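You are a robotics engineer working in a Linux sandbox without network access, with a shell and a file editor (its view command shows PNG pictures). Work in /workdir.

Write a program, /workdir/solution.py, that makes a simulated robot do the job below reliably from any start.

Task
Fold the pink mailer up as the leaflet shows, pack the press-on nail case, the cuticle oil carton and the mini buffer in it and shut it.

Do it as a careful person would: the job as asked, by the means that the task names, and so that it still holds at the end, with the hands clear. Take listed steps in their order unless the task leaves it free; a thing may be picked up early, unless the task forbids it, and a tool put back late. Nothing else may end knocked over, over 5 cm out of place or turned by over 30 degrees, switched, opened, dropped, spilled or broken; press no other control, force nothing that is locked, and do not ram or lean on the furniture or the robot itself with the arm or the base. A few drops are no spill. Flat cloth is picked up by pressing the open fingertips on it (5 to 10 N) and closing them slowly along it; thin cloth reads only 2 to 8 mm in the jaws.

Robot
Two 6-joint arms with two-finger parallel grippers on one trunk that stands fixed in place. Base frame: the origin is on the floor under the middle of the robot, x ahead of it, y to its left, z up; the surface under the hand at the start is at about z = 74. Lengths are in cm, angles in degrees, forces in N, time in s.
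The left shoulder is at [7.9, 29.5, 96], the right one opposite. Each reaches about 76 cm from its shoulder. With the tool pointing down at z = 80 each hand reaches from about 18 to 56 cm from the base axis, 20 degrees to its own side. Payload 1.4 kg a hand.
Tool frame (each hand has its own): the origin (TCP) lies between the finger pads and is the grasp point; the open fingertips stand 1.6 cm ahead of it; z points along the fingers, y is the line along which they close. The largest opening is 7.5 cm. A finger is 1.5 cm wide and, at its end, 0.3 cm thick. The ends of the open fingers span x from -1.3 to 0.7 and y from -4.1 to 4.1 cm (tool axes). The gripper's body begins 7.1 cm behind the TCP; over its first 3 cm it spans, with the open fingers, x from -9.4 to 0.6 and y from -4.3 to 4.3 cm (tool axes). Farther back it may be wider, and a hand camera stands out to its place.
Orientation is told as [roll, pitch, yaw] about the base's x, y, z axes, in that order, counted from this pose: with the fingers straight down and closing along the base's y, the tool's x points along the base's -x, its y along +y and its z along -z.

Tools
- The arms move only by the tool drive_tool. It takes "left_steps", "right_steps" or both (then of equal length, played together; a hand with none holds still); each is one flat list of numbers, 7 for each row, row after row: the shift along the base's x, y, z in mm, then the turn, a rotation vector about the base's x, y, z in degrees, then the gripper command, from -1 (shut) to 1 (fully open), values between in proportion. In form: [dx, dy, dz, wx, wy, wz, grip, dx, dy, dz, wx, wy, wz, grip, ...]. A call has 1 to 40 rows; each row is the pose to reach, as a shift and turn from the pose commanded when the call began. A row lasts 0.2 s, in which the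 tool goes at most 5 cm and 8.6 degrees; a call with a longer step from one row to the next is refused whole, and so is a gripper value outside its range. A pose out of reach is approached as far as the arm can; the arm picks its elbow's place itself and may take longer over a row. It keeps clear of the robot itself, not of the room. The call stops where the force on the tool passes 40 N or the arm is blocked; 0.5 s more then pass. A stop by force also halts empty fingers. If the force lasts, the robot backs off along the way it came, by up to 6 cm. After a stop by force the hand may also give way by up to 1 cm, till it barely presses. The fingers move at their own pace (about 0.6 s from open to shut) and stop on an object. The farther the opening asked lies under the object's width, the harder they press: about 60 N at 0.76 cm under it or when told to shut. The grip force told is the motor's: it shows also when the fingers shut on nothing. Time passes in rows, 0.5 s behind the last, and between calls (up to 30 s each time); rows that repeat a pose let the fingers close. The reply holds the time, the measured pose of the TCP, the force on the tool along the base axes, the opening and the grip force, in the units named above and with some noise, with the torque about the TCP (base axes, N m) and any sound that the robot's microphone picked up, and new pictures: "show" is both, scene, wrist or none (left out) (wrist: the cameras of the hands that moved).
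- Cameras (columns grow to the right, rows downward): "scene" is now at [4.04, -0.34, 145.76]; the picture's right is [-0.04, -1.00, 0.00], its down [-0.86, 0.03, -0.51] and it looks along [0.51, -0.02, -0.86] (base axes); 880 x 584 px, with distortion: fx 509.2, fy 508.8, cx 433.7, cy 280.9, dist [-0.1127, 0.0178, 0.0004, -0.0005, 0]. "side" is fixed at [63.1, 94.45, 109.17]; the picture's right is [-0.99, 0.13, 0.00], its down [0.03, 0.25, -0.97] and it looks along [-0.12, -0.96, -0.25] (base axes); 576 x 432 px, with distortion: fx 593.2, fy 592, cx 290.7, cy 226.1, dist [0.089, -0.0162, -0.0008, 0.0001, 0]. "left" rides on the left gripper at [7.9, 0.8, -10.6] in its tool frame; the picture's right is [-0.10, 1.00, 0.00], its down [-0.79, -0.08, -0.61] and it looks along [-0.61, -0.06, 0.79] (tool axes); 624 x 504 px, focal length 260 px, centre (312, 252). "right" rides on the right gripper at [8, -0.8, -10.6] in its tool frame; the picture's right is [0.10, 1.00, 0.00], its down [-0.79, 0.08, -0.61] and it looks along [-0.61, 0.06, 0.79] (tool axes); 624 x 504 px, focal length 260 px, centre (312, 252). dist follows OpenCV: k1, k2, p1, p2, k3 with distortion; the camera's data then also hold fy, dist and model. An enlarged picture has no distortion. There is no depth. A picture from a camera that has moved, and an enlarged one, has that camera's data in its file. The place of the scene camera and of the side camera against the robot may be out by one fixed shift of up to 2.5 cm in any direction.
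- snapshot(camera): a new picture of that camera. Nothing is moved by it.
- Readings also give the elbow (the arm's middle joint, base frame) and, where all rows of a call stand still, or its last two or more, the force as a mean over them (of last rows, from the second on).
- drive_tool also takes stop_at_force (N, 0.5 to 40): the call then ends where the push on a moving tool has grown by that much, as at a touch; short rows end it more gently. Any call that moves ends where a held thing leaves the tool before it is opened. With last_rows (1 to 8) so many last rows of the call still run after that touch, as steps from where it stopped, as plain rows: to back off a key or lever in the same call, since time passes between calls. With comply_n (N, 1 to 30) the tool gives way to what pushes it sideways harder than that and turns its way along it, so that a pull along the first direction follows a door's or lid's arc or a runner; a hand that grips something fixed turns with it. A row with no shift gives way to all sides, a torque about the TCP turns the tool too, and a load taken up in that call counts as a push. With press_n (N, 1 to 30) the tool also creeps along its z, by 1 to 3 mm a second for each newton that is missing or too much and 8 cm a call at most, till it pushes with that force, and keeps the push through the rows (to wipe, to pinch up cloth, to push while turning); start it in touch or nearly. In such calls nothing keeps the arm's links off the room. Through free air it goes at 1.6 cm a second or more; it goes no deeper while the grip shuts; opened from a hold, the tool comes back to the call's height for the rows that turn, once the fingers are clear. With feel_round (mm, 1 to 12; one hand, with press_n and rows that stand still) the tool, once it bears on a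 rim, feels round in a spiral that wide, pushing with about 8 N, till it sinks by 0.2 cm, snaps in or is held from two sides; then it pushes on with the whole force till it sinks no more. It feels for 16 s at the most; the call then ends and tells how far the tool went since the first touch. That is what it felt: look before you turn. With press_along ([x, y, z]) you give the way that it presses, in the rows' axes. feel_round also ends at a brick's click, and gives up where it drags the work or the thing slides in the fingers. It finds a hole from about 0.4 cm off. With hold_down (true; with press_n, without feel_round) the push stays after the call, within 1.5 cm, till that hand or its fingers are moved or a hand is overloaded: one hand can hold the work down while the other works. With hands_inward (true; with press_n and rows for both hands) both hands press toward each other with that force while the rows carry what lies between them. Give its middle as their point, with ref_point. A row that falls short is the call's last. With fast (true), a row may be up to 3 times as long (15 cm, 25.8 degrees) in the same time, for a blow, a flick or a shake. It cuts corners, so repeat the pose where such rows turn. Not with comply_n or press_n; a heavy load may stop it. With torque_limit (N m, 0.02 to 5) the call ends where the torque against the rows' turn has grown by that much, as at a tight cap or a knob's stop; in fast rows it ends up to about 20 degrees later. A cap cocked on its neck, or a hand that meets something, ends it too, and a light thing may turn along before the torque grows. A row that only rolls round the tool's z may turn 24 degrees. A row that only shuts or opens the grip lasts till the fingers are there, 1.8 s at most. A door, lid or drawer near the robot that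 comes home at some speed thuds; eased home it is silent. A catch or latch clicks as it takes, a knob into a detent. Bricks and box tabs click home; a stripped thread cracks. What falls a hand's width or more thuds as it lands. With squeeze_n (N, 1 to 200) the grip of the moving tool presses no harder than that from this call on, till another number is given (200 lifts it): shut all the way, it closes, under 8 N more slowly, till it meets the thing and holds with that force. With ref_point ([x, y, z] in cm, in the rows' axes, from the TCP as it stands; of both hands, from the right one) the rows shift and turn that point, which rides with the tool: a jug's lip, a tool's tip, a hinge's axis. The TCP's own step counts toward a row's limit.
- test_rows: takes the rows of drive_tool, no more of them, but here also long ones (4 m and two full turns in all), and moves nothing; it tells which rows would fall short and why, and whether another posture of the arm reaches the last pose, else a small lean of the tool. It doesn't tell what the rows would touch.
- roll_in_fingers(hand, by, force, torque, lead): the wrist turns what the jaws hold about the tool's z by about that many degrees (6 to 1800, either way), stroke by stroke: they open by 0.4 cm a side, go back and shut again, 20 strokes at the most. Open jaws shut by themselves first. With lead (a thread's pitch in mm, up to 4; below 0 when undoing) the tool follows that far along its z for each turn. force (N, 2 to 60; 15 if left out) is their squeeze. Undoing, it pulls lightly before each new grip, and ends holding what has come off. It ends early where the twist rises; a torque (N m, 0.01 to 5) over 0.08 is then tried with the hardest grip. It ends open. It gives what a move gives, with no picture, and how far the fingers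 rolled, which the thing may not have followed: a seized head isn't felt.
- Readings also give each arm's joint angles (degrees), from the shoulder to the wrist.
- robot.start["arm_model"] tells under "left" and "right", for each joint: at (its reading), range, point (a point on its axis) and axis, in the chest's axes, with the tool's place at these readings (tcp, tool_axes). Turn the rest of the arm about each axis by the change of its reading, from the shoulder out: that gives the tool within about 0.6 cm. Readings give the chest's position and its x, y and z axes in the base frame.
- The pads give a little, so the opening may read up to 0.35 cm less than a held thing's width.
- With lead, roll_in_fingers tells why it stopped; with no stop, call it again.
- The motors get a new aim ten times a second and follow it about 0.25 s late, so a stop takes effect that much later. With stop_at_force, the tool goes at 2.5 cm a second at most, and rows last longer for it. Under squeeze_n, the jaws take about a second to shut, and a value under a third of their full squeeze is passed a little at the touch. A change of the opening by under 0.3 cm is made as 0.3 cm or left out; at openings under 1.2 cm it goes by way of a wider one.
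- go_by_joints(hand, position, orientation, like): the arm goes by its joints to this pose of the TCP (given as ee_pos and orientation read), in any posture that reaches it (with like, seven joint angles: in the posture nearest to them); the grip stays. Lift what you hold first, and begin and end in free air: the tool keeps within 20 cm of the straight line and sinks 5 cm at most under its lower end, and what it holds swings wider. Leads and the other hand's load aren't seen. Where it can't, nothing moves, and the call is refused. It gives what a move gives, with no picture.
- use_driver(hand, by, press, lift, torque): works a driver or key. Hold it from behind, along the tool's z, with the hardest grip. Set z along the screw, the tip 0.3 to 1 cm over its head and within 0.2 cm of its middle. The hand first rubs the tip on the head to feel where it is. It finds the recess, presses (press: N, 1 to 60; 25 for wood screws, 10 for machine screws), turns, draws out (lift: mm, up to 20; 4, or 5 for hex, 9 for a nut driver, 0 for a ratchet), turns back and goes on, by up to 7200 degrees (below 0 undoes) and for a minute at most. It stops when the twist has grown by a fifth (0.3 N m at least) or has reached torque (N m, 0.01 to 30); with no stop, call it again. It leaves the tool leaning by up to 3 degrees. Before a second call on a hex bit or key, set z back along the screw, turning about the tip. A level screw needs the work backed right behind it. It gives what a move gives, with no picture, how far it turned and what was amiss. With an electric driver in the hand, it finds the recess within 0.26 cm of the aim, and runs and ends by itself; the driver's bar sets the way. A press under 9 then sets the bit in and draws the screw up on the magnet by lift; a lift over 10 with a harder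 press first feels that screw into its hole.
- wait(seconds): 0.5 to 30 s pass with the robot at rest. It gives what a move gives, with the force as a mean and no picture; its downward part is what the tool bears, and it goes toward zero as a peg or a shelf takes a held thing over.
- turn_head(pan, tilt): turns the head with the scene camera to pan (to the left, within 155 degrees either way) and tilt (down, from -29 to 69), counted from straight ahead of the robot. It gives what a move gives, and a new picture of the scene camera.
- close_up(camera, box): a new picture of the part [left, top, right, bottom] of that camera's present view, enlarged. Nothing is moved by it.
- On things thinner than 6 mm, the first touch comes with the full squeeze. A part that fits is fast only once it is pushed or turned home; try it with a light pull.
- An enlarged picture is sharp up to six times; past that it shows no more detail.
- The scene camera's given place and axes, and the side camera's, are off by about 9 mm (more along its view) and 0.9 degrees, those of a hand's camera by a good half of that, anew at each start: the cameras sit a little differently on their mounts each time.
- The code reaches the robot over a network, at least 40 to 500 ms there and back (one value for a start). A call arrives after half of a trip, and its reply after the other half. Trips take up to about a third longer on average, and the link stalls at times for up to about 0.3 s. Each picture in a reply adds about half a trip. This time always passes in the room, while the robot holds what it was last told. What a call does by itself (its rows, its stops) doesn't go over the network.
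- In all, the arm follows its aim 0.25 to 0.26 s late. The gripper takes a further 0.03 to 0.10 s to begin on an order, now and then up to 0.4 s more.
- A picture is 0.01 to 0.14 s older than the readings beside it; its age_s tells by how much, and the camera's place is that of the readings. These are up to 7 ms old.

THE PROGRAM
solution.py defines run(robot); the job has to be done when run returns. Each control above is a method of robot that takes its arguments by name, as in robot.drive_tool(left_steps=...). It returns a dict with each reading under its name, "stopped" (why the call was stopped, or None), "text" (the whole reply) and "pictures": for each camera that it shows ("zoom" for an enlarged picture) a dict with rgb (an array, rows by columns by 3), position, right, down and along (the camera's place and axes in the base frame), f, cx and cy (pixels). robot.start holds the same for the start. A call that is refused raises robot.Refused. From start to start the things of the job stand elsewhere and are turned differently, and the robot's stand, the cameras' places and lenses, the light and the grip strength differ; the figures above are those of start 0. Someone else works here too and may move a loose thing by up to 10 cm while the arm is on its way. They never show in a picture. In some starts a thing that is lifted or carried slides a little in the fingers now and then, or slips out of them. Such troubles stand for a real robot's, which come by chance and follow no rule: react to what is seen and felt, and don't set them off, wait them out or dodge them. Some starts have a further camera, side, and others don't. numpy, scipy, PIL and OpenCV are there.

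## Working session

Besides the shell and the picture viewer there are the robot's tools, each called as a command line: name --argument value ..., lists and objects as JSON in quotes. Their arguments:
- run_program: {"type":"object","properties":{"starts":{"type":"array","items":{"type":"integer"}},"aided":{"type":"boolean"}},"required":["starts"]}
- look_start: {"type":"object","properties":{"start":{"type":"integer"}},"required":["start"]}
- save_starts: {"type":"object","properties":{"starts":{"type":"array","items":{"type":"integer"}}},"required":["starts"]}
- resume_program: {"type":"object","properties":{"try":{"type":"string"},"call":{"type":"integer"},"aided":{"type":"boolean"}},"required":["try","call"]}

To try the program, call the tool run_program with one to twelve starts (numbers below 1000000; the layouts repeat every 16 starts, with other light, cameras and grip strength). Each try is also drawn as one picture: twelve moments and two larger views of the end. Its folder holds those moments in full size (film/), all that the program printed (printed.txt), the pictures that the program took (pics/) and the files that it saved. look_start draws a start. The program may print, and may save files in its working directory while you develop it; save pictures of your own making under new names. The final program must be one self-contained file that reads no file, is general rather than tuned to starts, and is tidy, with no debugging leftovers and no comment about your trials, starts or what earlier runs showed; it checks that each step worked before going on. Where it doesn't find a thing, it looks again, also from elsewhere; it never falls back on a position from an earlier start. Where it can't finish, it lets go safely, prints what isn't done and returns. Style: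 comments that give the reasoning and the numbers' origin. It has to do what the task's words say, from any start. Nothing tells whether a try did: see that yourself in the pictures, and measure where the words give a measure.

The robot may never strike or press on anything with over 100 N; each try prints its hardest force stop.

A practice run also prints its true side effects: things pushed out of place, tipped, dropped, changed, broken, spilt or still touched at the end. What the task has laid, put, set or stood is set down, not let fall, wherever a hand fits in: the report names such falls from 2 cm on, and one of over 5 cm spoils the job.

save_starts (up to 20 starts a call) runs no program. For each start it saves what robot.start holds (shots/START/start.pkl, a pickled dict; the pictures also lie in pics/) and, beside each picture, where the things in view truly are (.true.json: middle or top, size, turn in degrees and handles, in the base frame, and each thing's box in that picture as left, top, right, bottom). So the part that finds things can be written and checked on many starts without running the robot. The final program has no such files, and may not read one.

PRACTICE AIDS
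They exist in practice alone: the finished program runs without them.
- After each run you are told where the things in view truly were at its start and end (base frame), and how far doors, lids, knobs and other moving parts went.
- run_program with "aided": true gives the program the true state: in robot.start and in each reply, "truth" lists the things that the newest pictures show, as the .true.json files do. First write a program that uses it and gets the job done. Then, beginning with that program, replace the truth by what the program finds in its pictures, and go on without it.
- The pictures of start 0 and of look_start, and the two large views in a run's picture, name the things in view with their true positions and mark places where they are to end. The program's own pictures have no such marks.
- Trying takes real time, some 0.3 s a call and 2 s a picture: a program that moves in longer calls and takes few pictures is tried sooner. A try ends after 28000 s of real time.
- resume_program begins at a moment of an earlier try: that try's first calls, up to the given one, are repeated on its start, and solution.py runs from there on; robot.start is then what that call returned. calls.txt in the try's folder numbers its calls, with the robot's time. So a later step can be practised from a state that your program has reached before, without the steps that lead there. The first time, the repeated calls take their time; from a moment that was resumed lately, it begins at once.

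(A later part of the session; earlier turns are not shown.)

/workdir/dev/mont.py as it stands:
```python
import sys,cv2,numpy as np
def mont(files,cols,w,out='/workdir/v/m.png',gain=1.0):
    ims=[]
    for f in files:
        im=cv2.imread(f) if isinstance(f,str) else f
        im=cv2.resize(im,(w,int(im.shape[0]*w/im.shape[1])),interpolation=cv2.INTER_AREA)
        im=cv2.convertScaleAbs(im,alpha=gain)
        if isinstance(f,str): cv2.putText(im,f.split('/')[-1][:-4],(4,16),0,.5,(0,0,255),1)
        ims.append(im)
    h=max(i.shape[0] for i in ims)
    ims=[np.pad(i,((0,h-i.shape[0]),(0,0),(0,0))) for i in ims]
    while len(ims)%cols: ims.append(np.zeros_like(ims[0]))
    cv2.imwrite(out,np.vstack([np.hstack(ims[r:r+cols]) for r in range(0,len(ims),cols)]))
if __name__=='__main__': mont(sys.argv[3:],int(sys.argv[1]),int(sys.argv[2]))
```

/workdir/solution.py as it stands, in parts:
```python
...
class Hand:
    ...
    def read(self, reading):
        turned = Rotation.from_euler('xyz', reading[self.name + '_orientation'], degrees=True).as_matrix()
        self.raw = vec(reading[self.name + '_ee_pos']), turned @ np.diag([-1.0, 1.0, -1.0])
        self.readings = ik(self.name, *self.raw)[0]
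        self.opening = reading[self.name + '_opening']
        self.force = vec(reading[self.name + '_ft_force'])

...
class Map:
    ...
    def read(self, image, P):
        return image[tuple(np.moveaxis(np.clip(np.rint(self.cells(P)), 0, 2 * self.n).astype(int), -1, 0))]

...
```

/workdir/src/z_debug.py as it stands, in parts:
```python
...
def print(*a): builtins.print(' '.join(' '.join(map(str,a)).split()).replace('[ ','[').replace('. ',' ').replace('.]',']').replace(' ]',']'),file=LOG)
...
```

View /workdir/v/m.png

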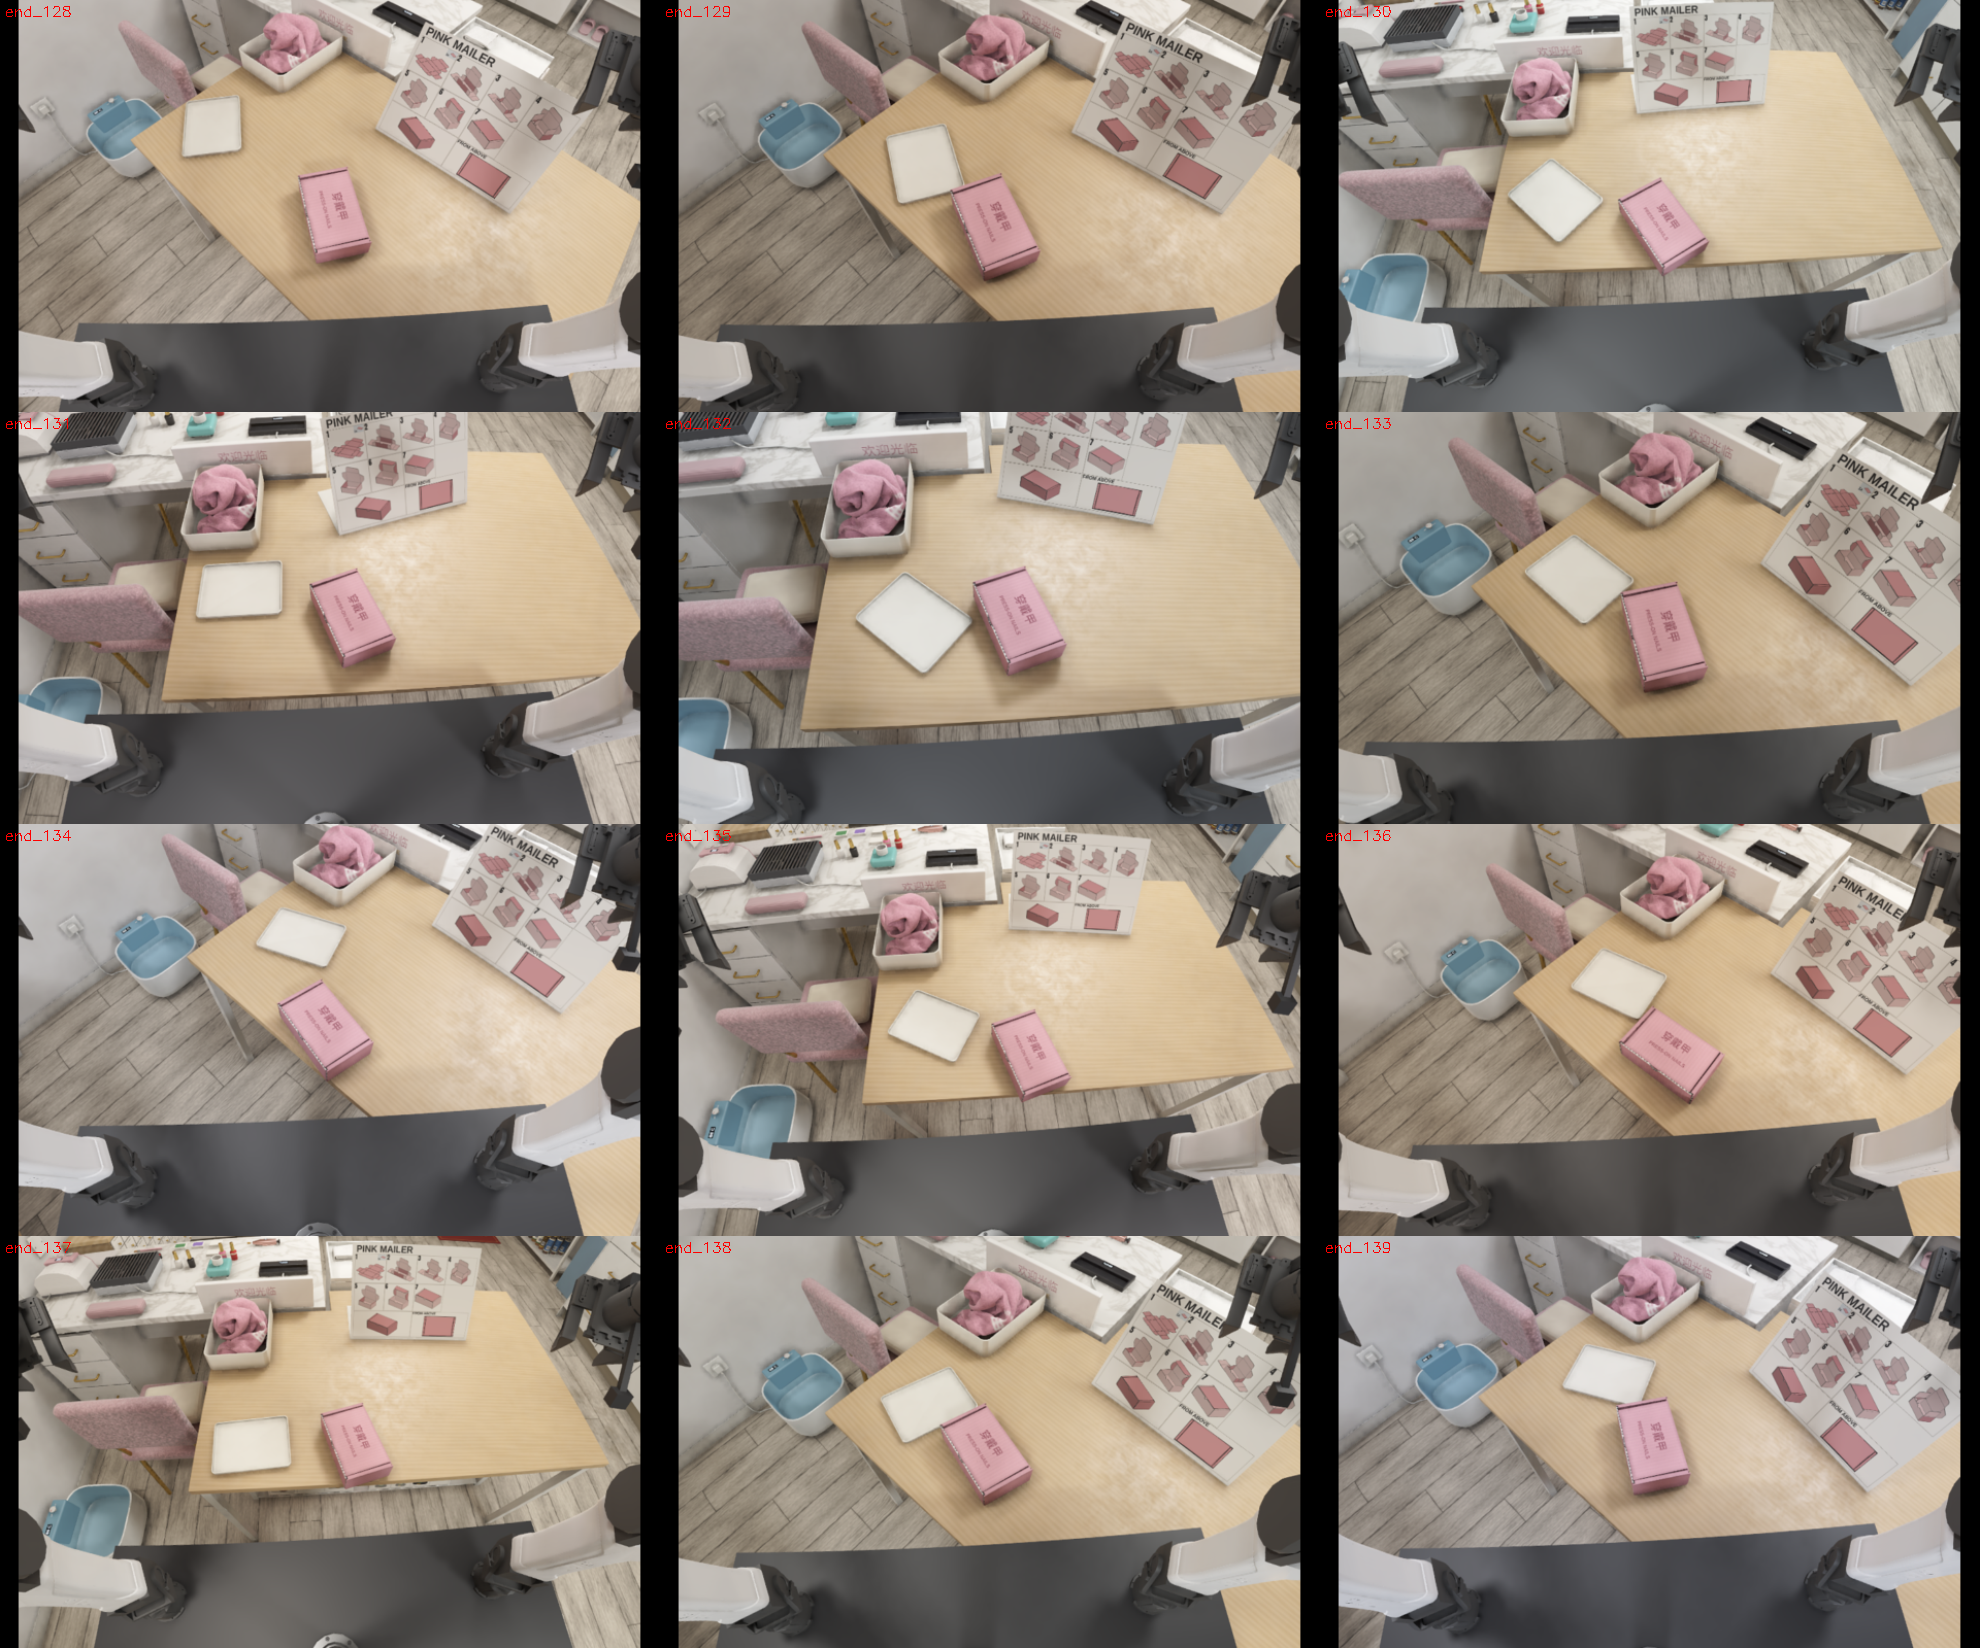

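```bash
cd /workdir; python3 - <<'E'
import cv2,glob
im=cv2.imread('runs/144_start128/film.png'); print(im.shape)
for s in range(128,140):
    print(s, sorted(glob.glob(f'runs/144_start{s}/pics/*.png'))[-3:])
E
for s in $(seq 128 139); do echo "== $s"; cat runs/144_start$s/printed.txt; done
echo; grep -n -i -E "truth|open\(|pickle|imwrite|imread|debug|TODO|trial|earlier run|start [0-9]|sleep" solution.py | head -20; python3 -m pyflakes solution.py 2>&1 | head; sed -n 1,60p solution.py
```

```text
(1000, 1280, 3)
128 ['runs/144_start128/pics/854_right.png', 'runs/144_start128/pics/867_scene.png', 'runs/144_start128/pics/868_zoom.png']
129 ['runs/144_start129/pics/784_right.png', 'runs/144_start129/pics/797_scene.png', 'runs/144_start129/pics/798_zoom.png']
130 ['runs/144_start130/pics/812_right.png', 'runs/144_start130/pics/825_scene.png', 'runs/144_start130/pics/826_zoom.png']
131 ['runs/144_start131/pics/639_right.png', 'runs/144_start131/pics/653_scene.png', 'runs/144_start131/pics/654_zoom.png']
132 ['runs/144_start132/pics/670_right.png', 'runs/144_start132/pics/683_scene.png', 'runs/144_start132/pics/684_zoom.png']
133 ['runs/144_start133/pics/733_right.png', 'runs/144_start133/pics/746_scene.png', 'runs/144_start133/pics/747_zoom.png']
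134 ['runs/144_start134/pics/769_right.png', 'runs/144_start134/pics/782_scene.png', 'runs/144_start134/pics/783_zoom.png']
135 ['runs/144_start135/pics/988_right.png', 'runs/144_start135/pics/996_zoom.png', 'runs/144_start135/pics/997_right.png']
136 ['runs/144_start136/pics/828_right.png', 'runs/144_start136/pics/841_scene.png', 'runs/144_start136/pics/842_zoom.png']
137 ['runs/144_start137/pics/736_right.png', 'runs/144_start137/pics/749_scene.png', 'runs/144_start137/pics/750_zoom.png']
138 ['runs/144_start138/pics/788_right.png', 'runs/144_start138/pics/801_scene.png', 'runs/144_start138/pics/802_zoom.png']
139 ['runs/144_start139/pics/892_right.png', 'runs/144_start139/pics/905_scene.png', 'runs/144_start139/pics/906_zoom.png']
== 128
Trying to turn the ears in: the ear did not turn from there.
The mailer is folded, packed and shut.
== 129
The mailer is folded, packed and shut.
== 130
Trying to raise the front wall: the left hand stopped: stopped in row 3 (right hand): the force on the tool passed its limit at 40 N (the readings are from after the stop); the commanded pose is now the measured one.
Trying to turn the ears in: the ear did not turn from there.
The mailer is folded, packed and shut.
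== 131
The mailer is folded, packed and shut.
== 132
The mailer is folded, packed and shut.
== 133
The mailer is folded, packed and shut.
== 134
Trying to raise the back wall: the right hand stopped: stopped in row 3 (right hand): the held thing left the tool; the commanded pose is now the measured one.
Trying to pack the cuticle oil carton: the left hand does not see the mailer where it was.
The mailer is folded, packed and shut.
== 135
Trying to roll the side walls in: the left hand stopped: stopped in row 2 (left hand): the force on the tool passed its limit at 40 N (the readings are from after the stop); the commanded pose is now the measured one.
The mailer is folded, packed and shut.
== 136
Trying to raise the back wall: the right hand stopped: stopped in row 4 (right hand): the arm was blocked; the commanded pose is now the measured one.
The mailer is folded, packed and shut.
== 137
Trying to roll the side walls in: the outer wall did not rise.
The mailer is folded, packed and shut.
== 138
Trying to pack the press-on nail case: the left hand stopped: stopped in row 4 (left hand): the held thing left the tool; the commanded pose is now the measured one.
Trying to pack the press-on nail case: the left hand stopped: stopped in row 31 (left hand): the held thing left the tool; the commanded pose is now the measured one.
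The mailer is folded, packed and shut.
== 139
Trying to raise the back wall: the right hand fell short: the arm can't take that pose from this posture.
Trying to raise the front wall: the right hand fell short: joint 4 at its end (1 is at the shoulder).
While getting clear: the right hand fell short: joint 4 at its end (1 is at the shoulder).
While getting clear: the right hand fell short: joint 4 at its end (1 is at the shoulder).
While getting clear: the right hand fell short: joint 4 at its end (1 is at the shoulder).
Trying to turn the ears in: the ear did not turn from there.
The mailer is folded, packed and shut.

python3.13: No module named pyflakes
"""Fold the pink mailer as its leaflet shows, pack nail case, oil carton and buffer in it, and shut it.

The mailer is modelled as stiff panels on creases. That model is fitted to the pictures before and after every bend: the head's
camera tells where it stands, and a hand's camera tells where that hand is against it, which the soft joints' readings do not.
Creases spring back, so each is bent well past its goal. One hand holds the mailer while the other works, and it is slid about
the table to where both have room. A tray that is out of reach is drawn nearer, and pushed back afterwards.
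"""
import re
from collections import namedtuple
from contextlib import suppress
from functools import partial
from itertools import product

import cv2
import numpy as np
from scipy.optimize import least_squares
from scipy.sparse import csgraph, csr_matrix
from scipy.spatial.transform import Rotation

# ---------------------------------------------------------------- geometry (cm, degrees, N)

TABLE = 74.0
UP, ZERO = np.array([0.0, 0.0, 1.0]), np.zeros(3)
HANDS = ('left', 'right')
OTHER = {'left': 'right', 'right': 'left'}


def vec(*a):
    return np.array(a[0] if len(a) == 1 else a, float)


def norm(v):
    return np.linalg.norm(v, axis=-1)


def unit(v):
    return vec(v) / (norm(v)[..., None] + 1e-12)


def dot(a, b):
    return (a * b).sum(-1)


def at_most(v, length):
    return v * min(1, length / (norm(v) + 1e-9))


def cos(deg):
    return np.cos(np.radians(deg))


def sin(deg):
    return np.sin(np.radians(deg))


def atan2(y, x):
    return np.degrees(np.arctan2(y, x))


def wrap(deg, period=360):
```

View /workdir/runs/144_start138/film.png

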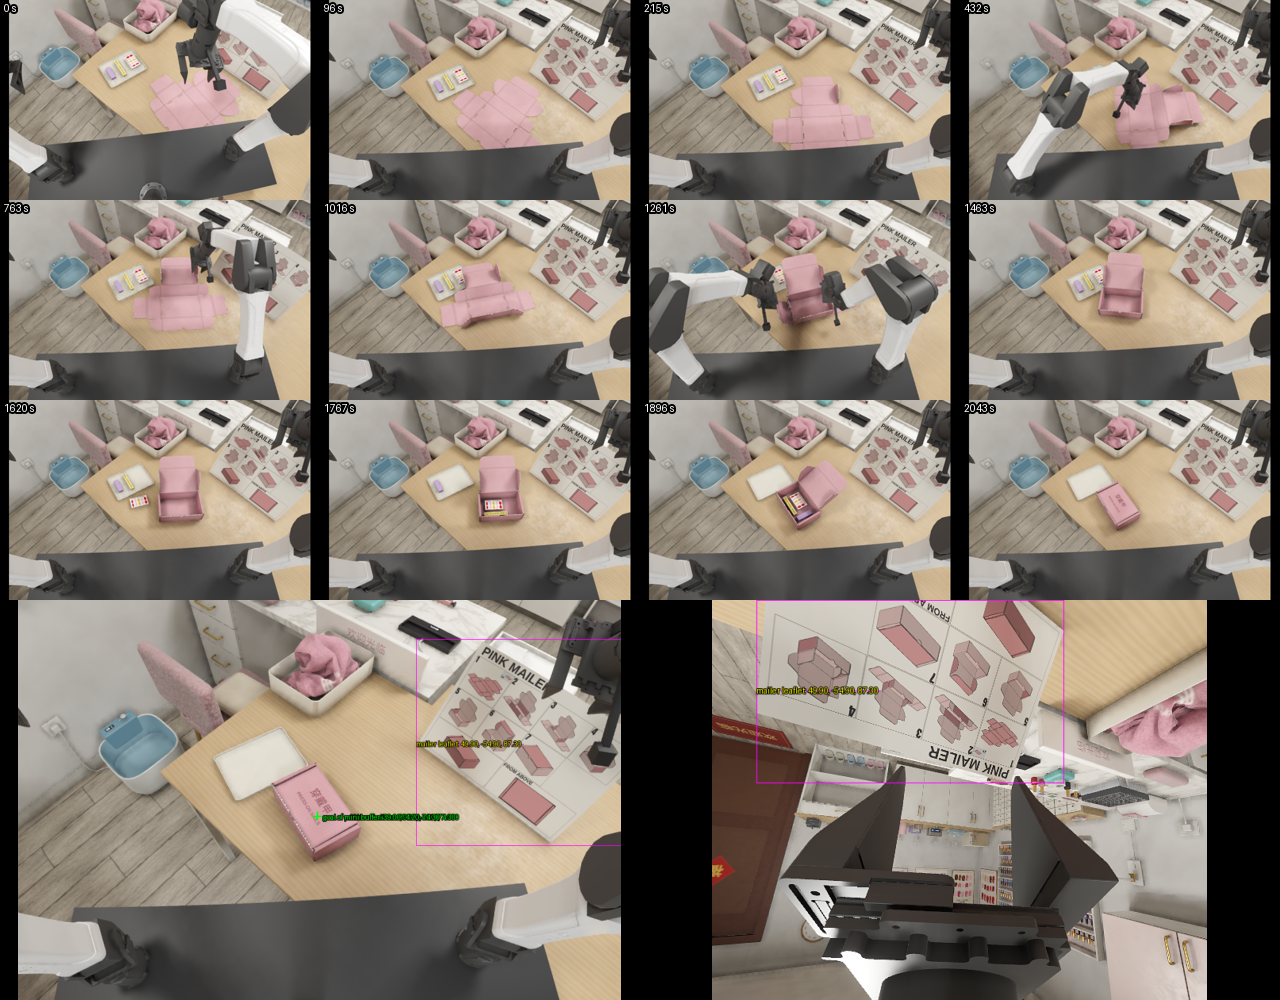

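```bash
cd /workdir; files=""; for s in $(seq 128 139); do f=$(ls runs/144_start$s/pics/*_zoom.png | tail -1); cp $f /tmp/z_$s.png; files="$files /tmp/z_$s.png"; done; python3 dev/mont.py 4 490 $files; grep -n -i "left the tool" runs/144_start138/calls.txt | cut -c1-300
```

```text
(no output)
```

View /workdir/v/m.png

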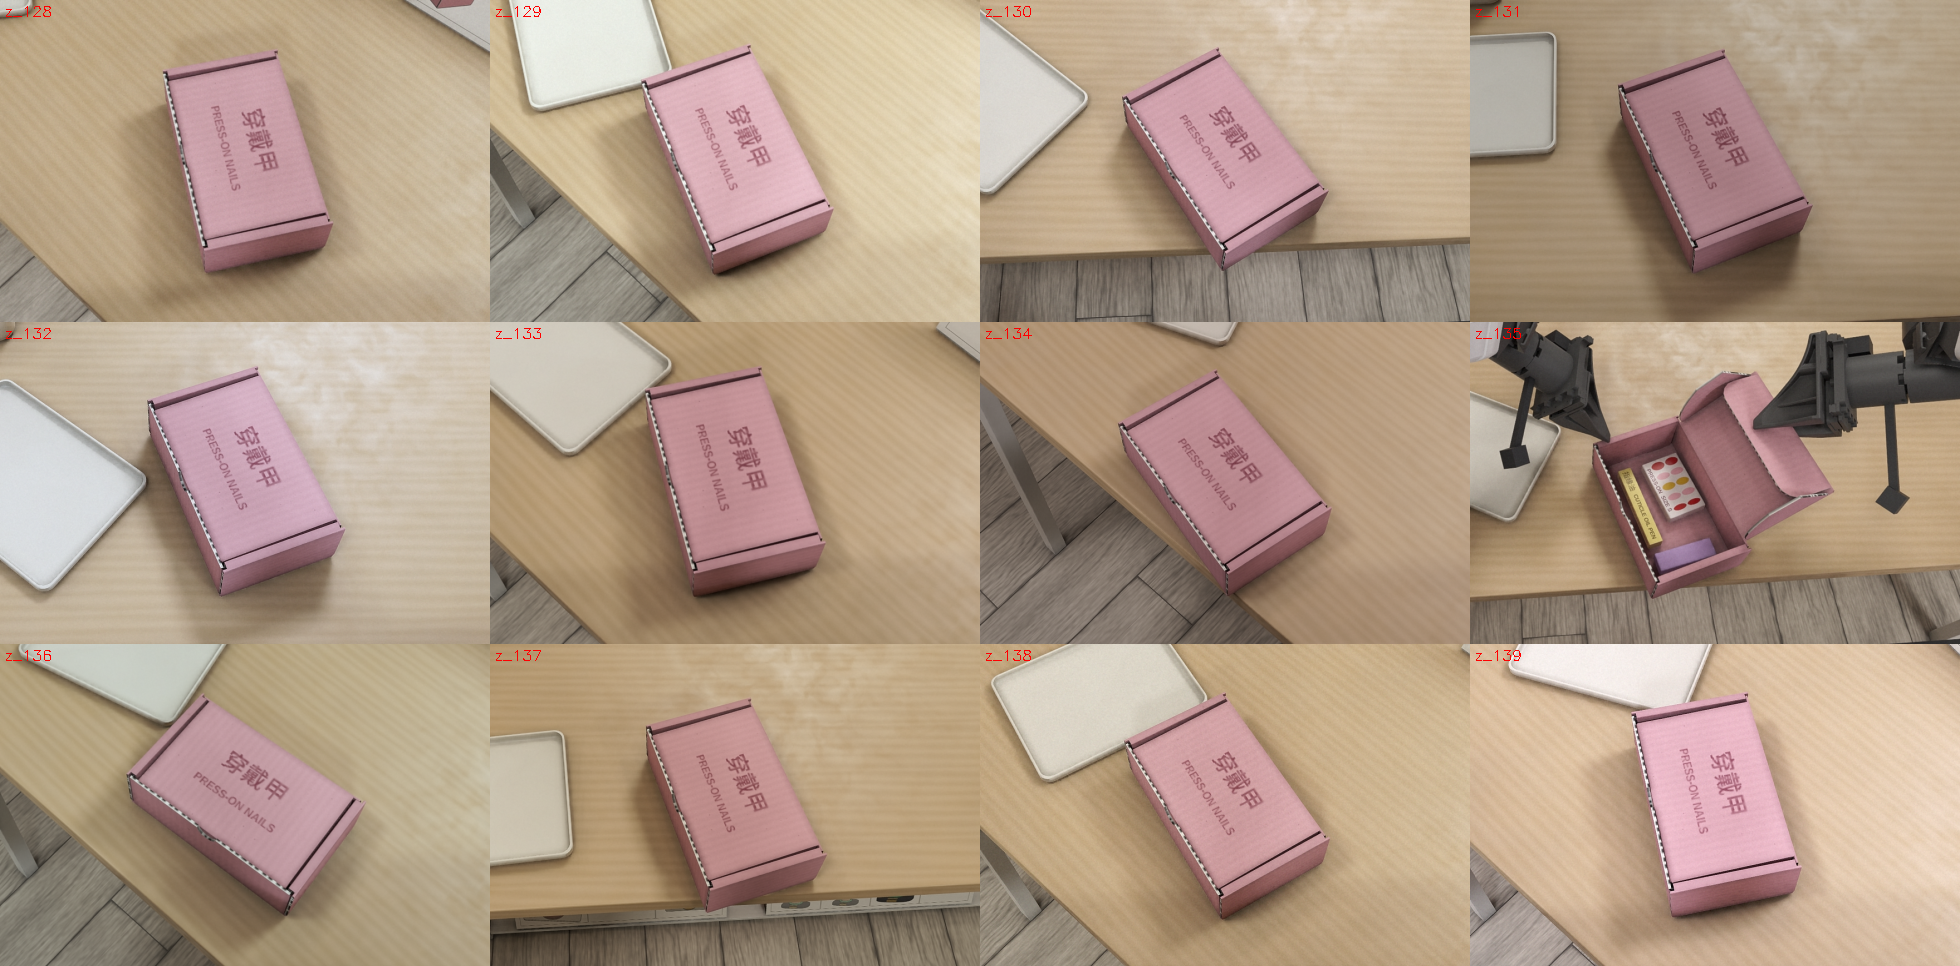

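```bash
cd /workdir; ls -v runs/144_start135/pics/*.png | tail -4; f=$(ls -v runs/144_start135/pics/*_zoom.png | tail -1); python3 dev/mont.py 1 800 $f; python3 -c "import ast;ast.parse(open('solution.py').read());print('parses')"; for s in $(seq 128 139); do cmp solution.py runs/144_start$s/solution.py; done; echo checked
```

```text
runs/144_start135/pics/1008_zoom.png
runs/144_start135/pics/1009_right.png
runs/144_start135/pics/1023_scene.png
runs/144_start135/pics/1024_zoom.png
parses
checked
```

View /workdir/v/m.png

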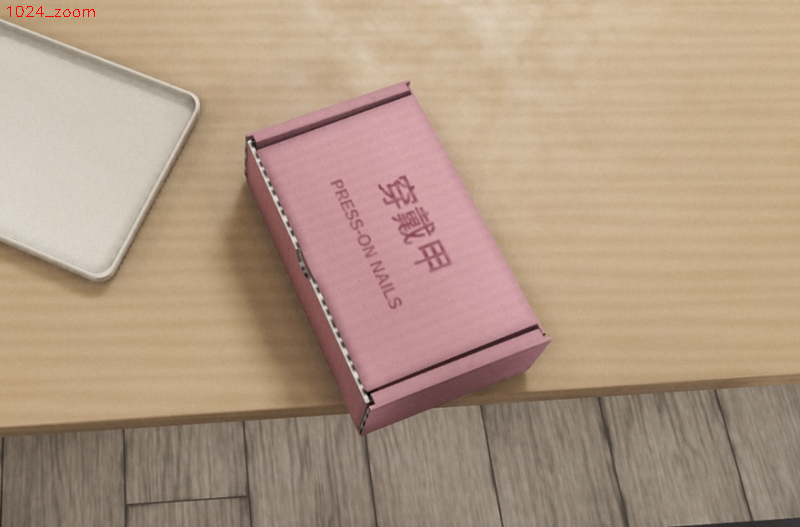

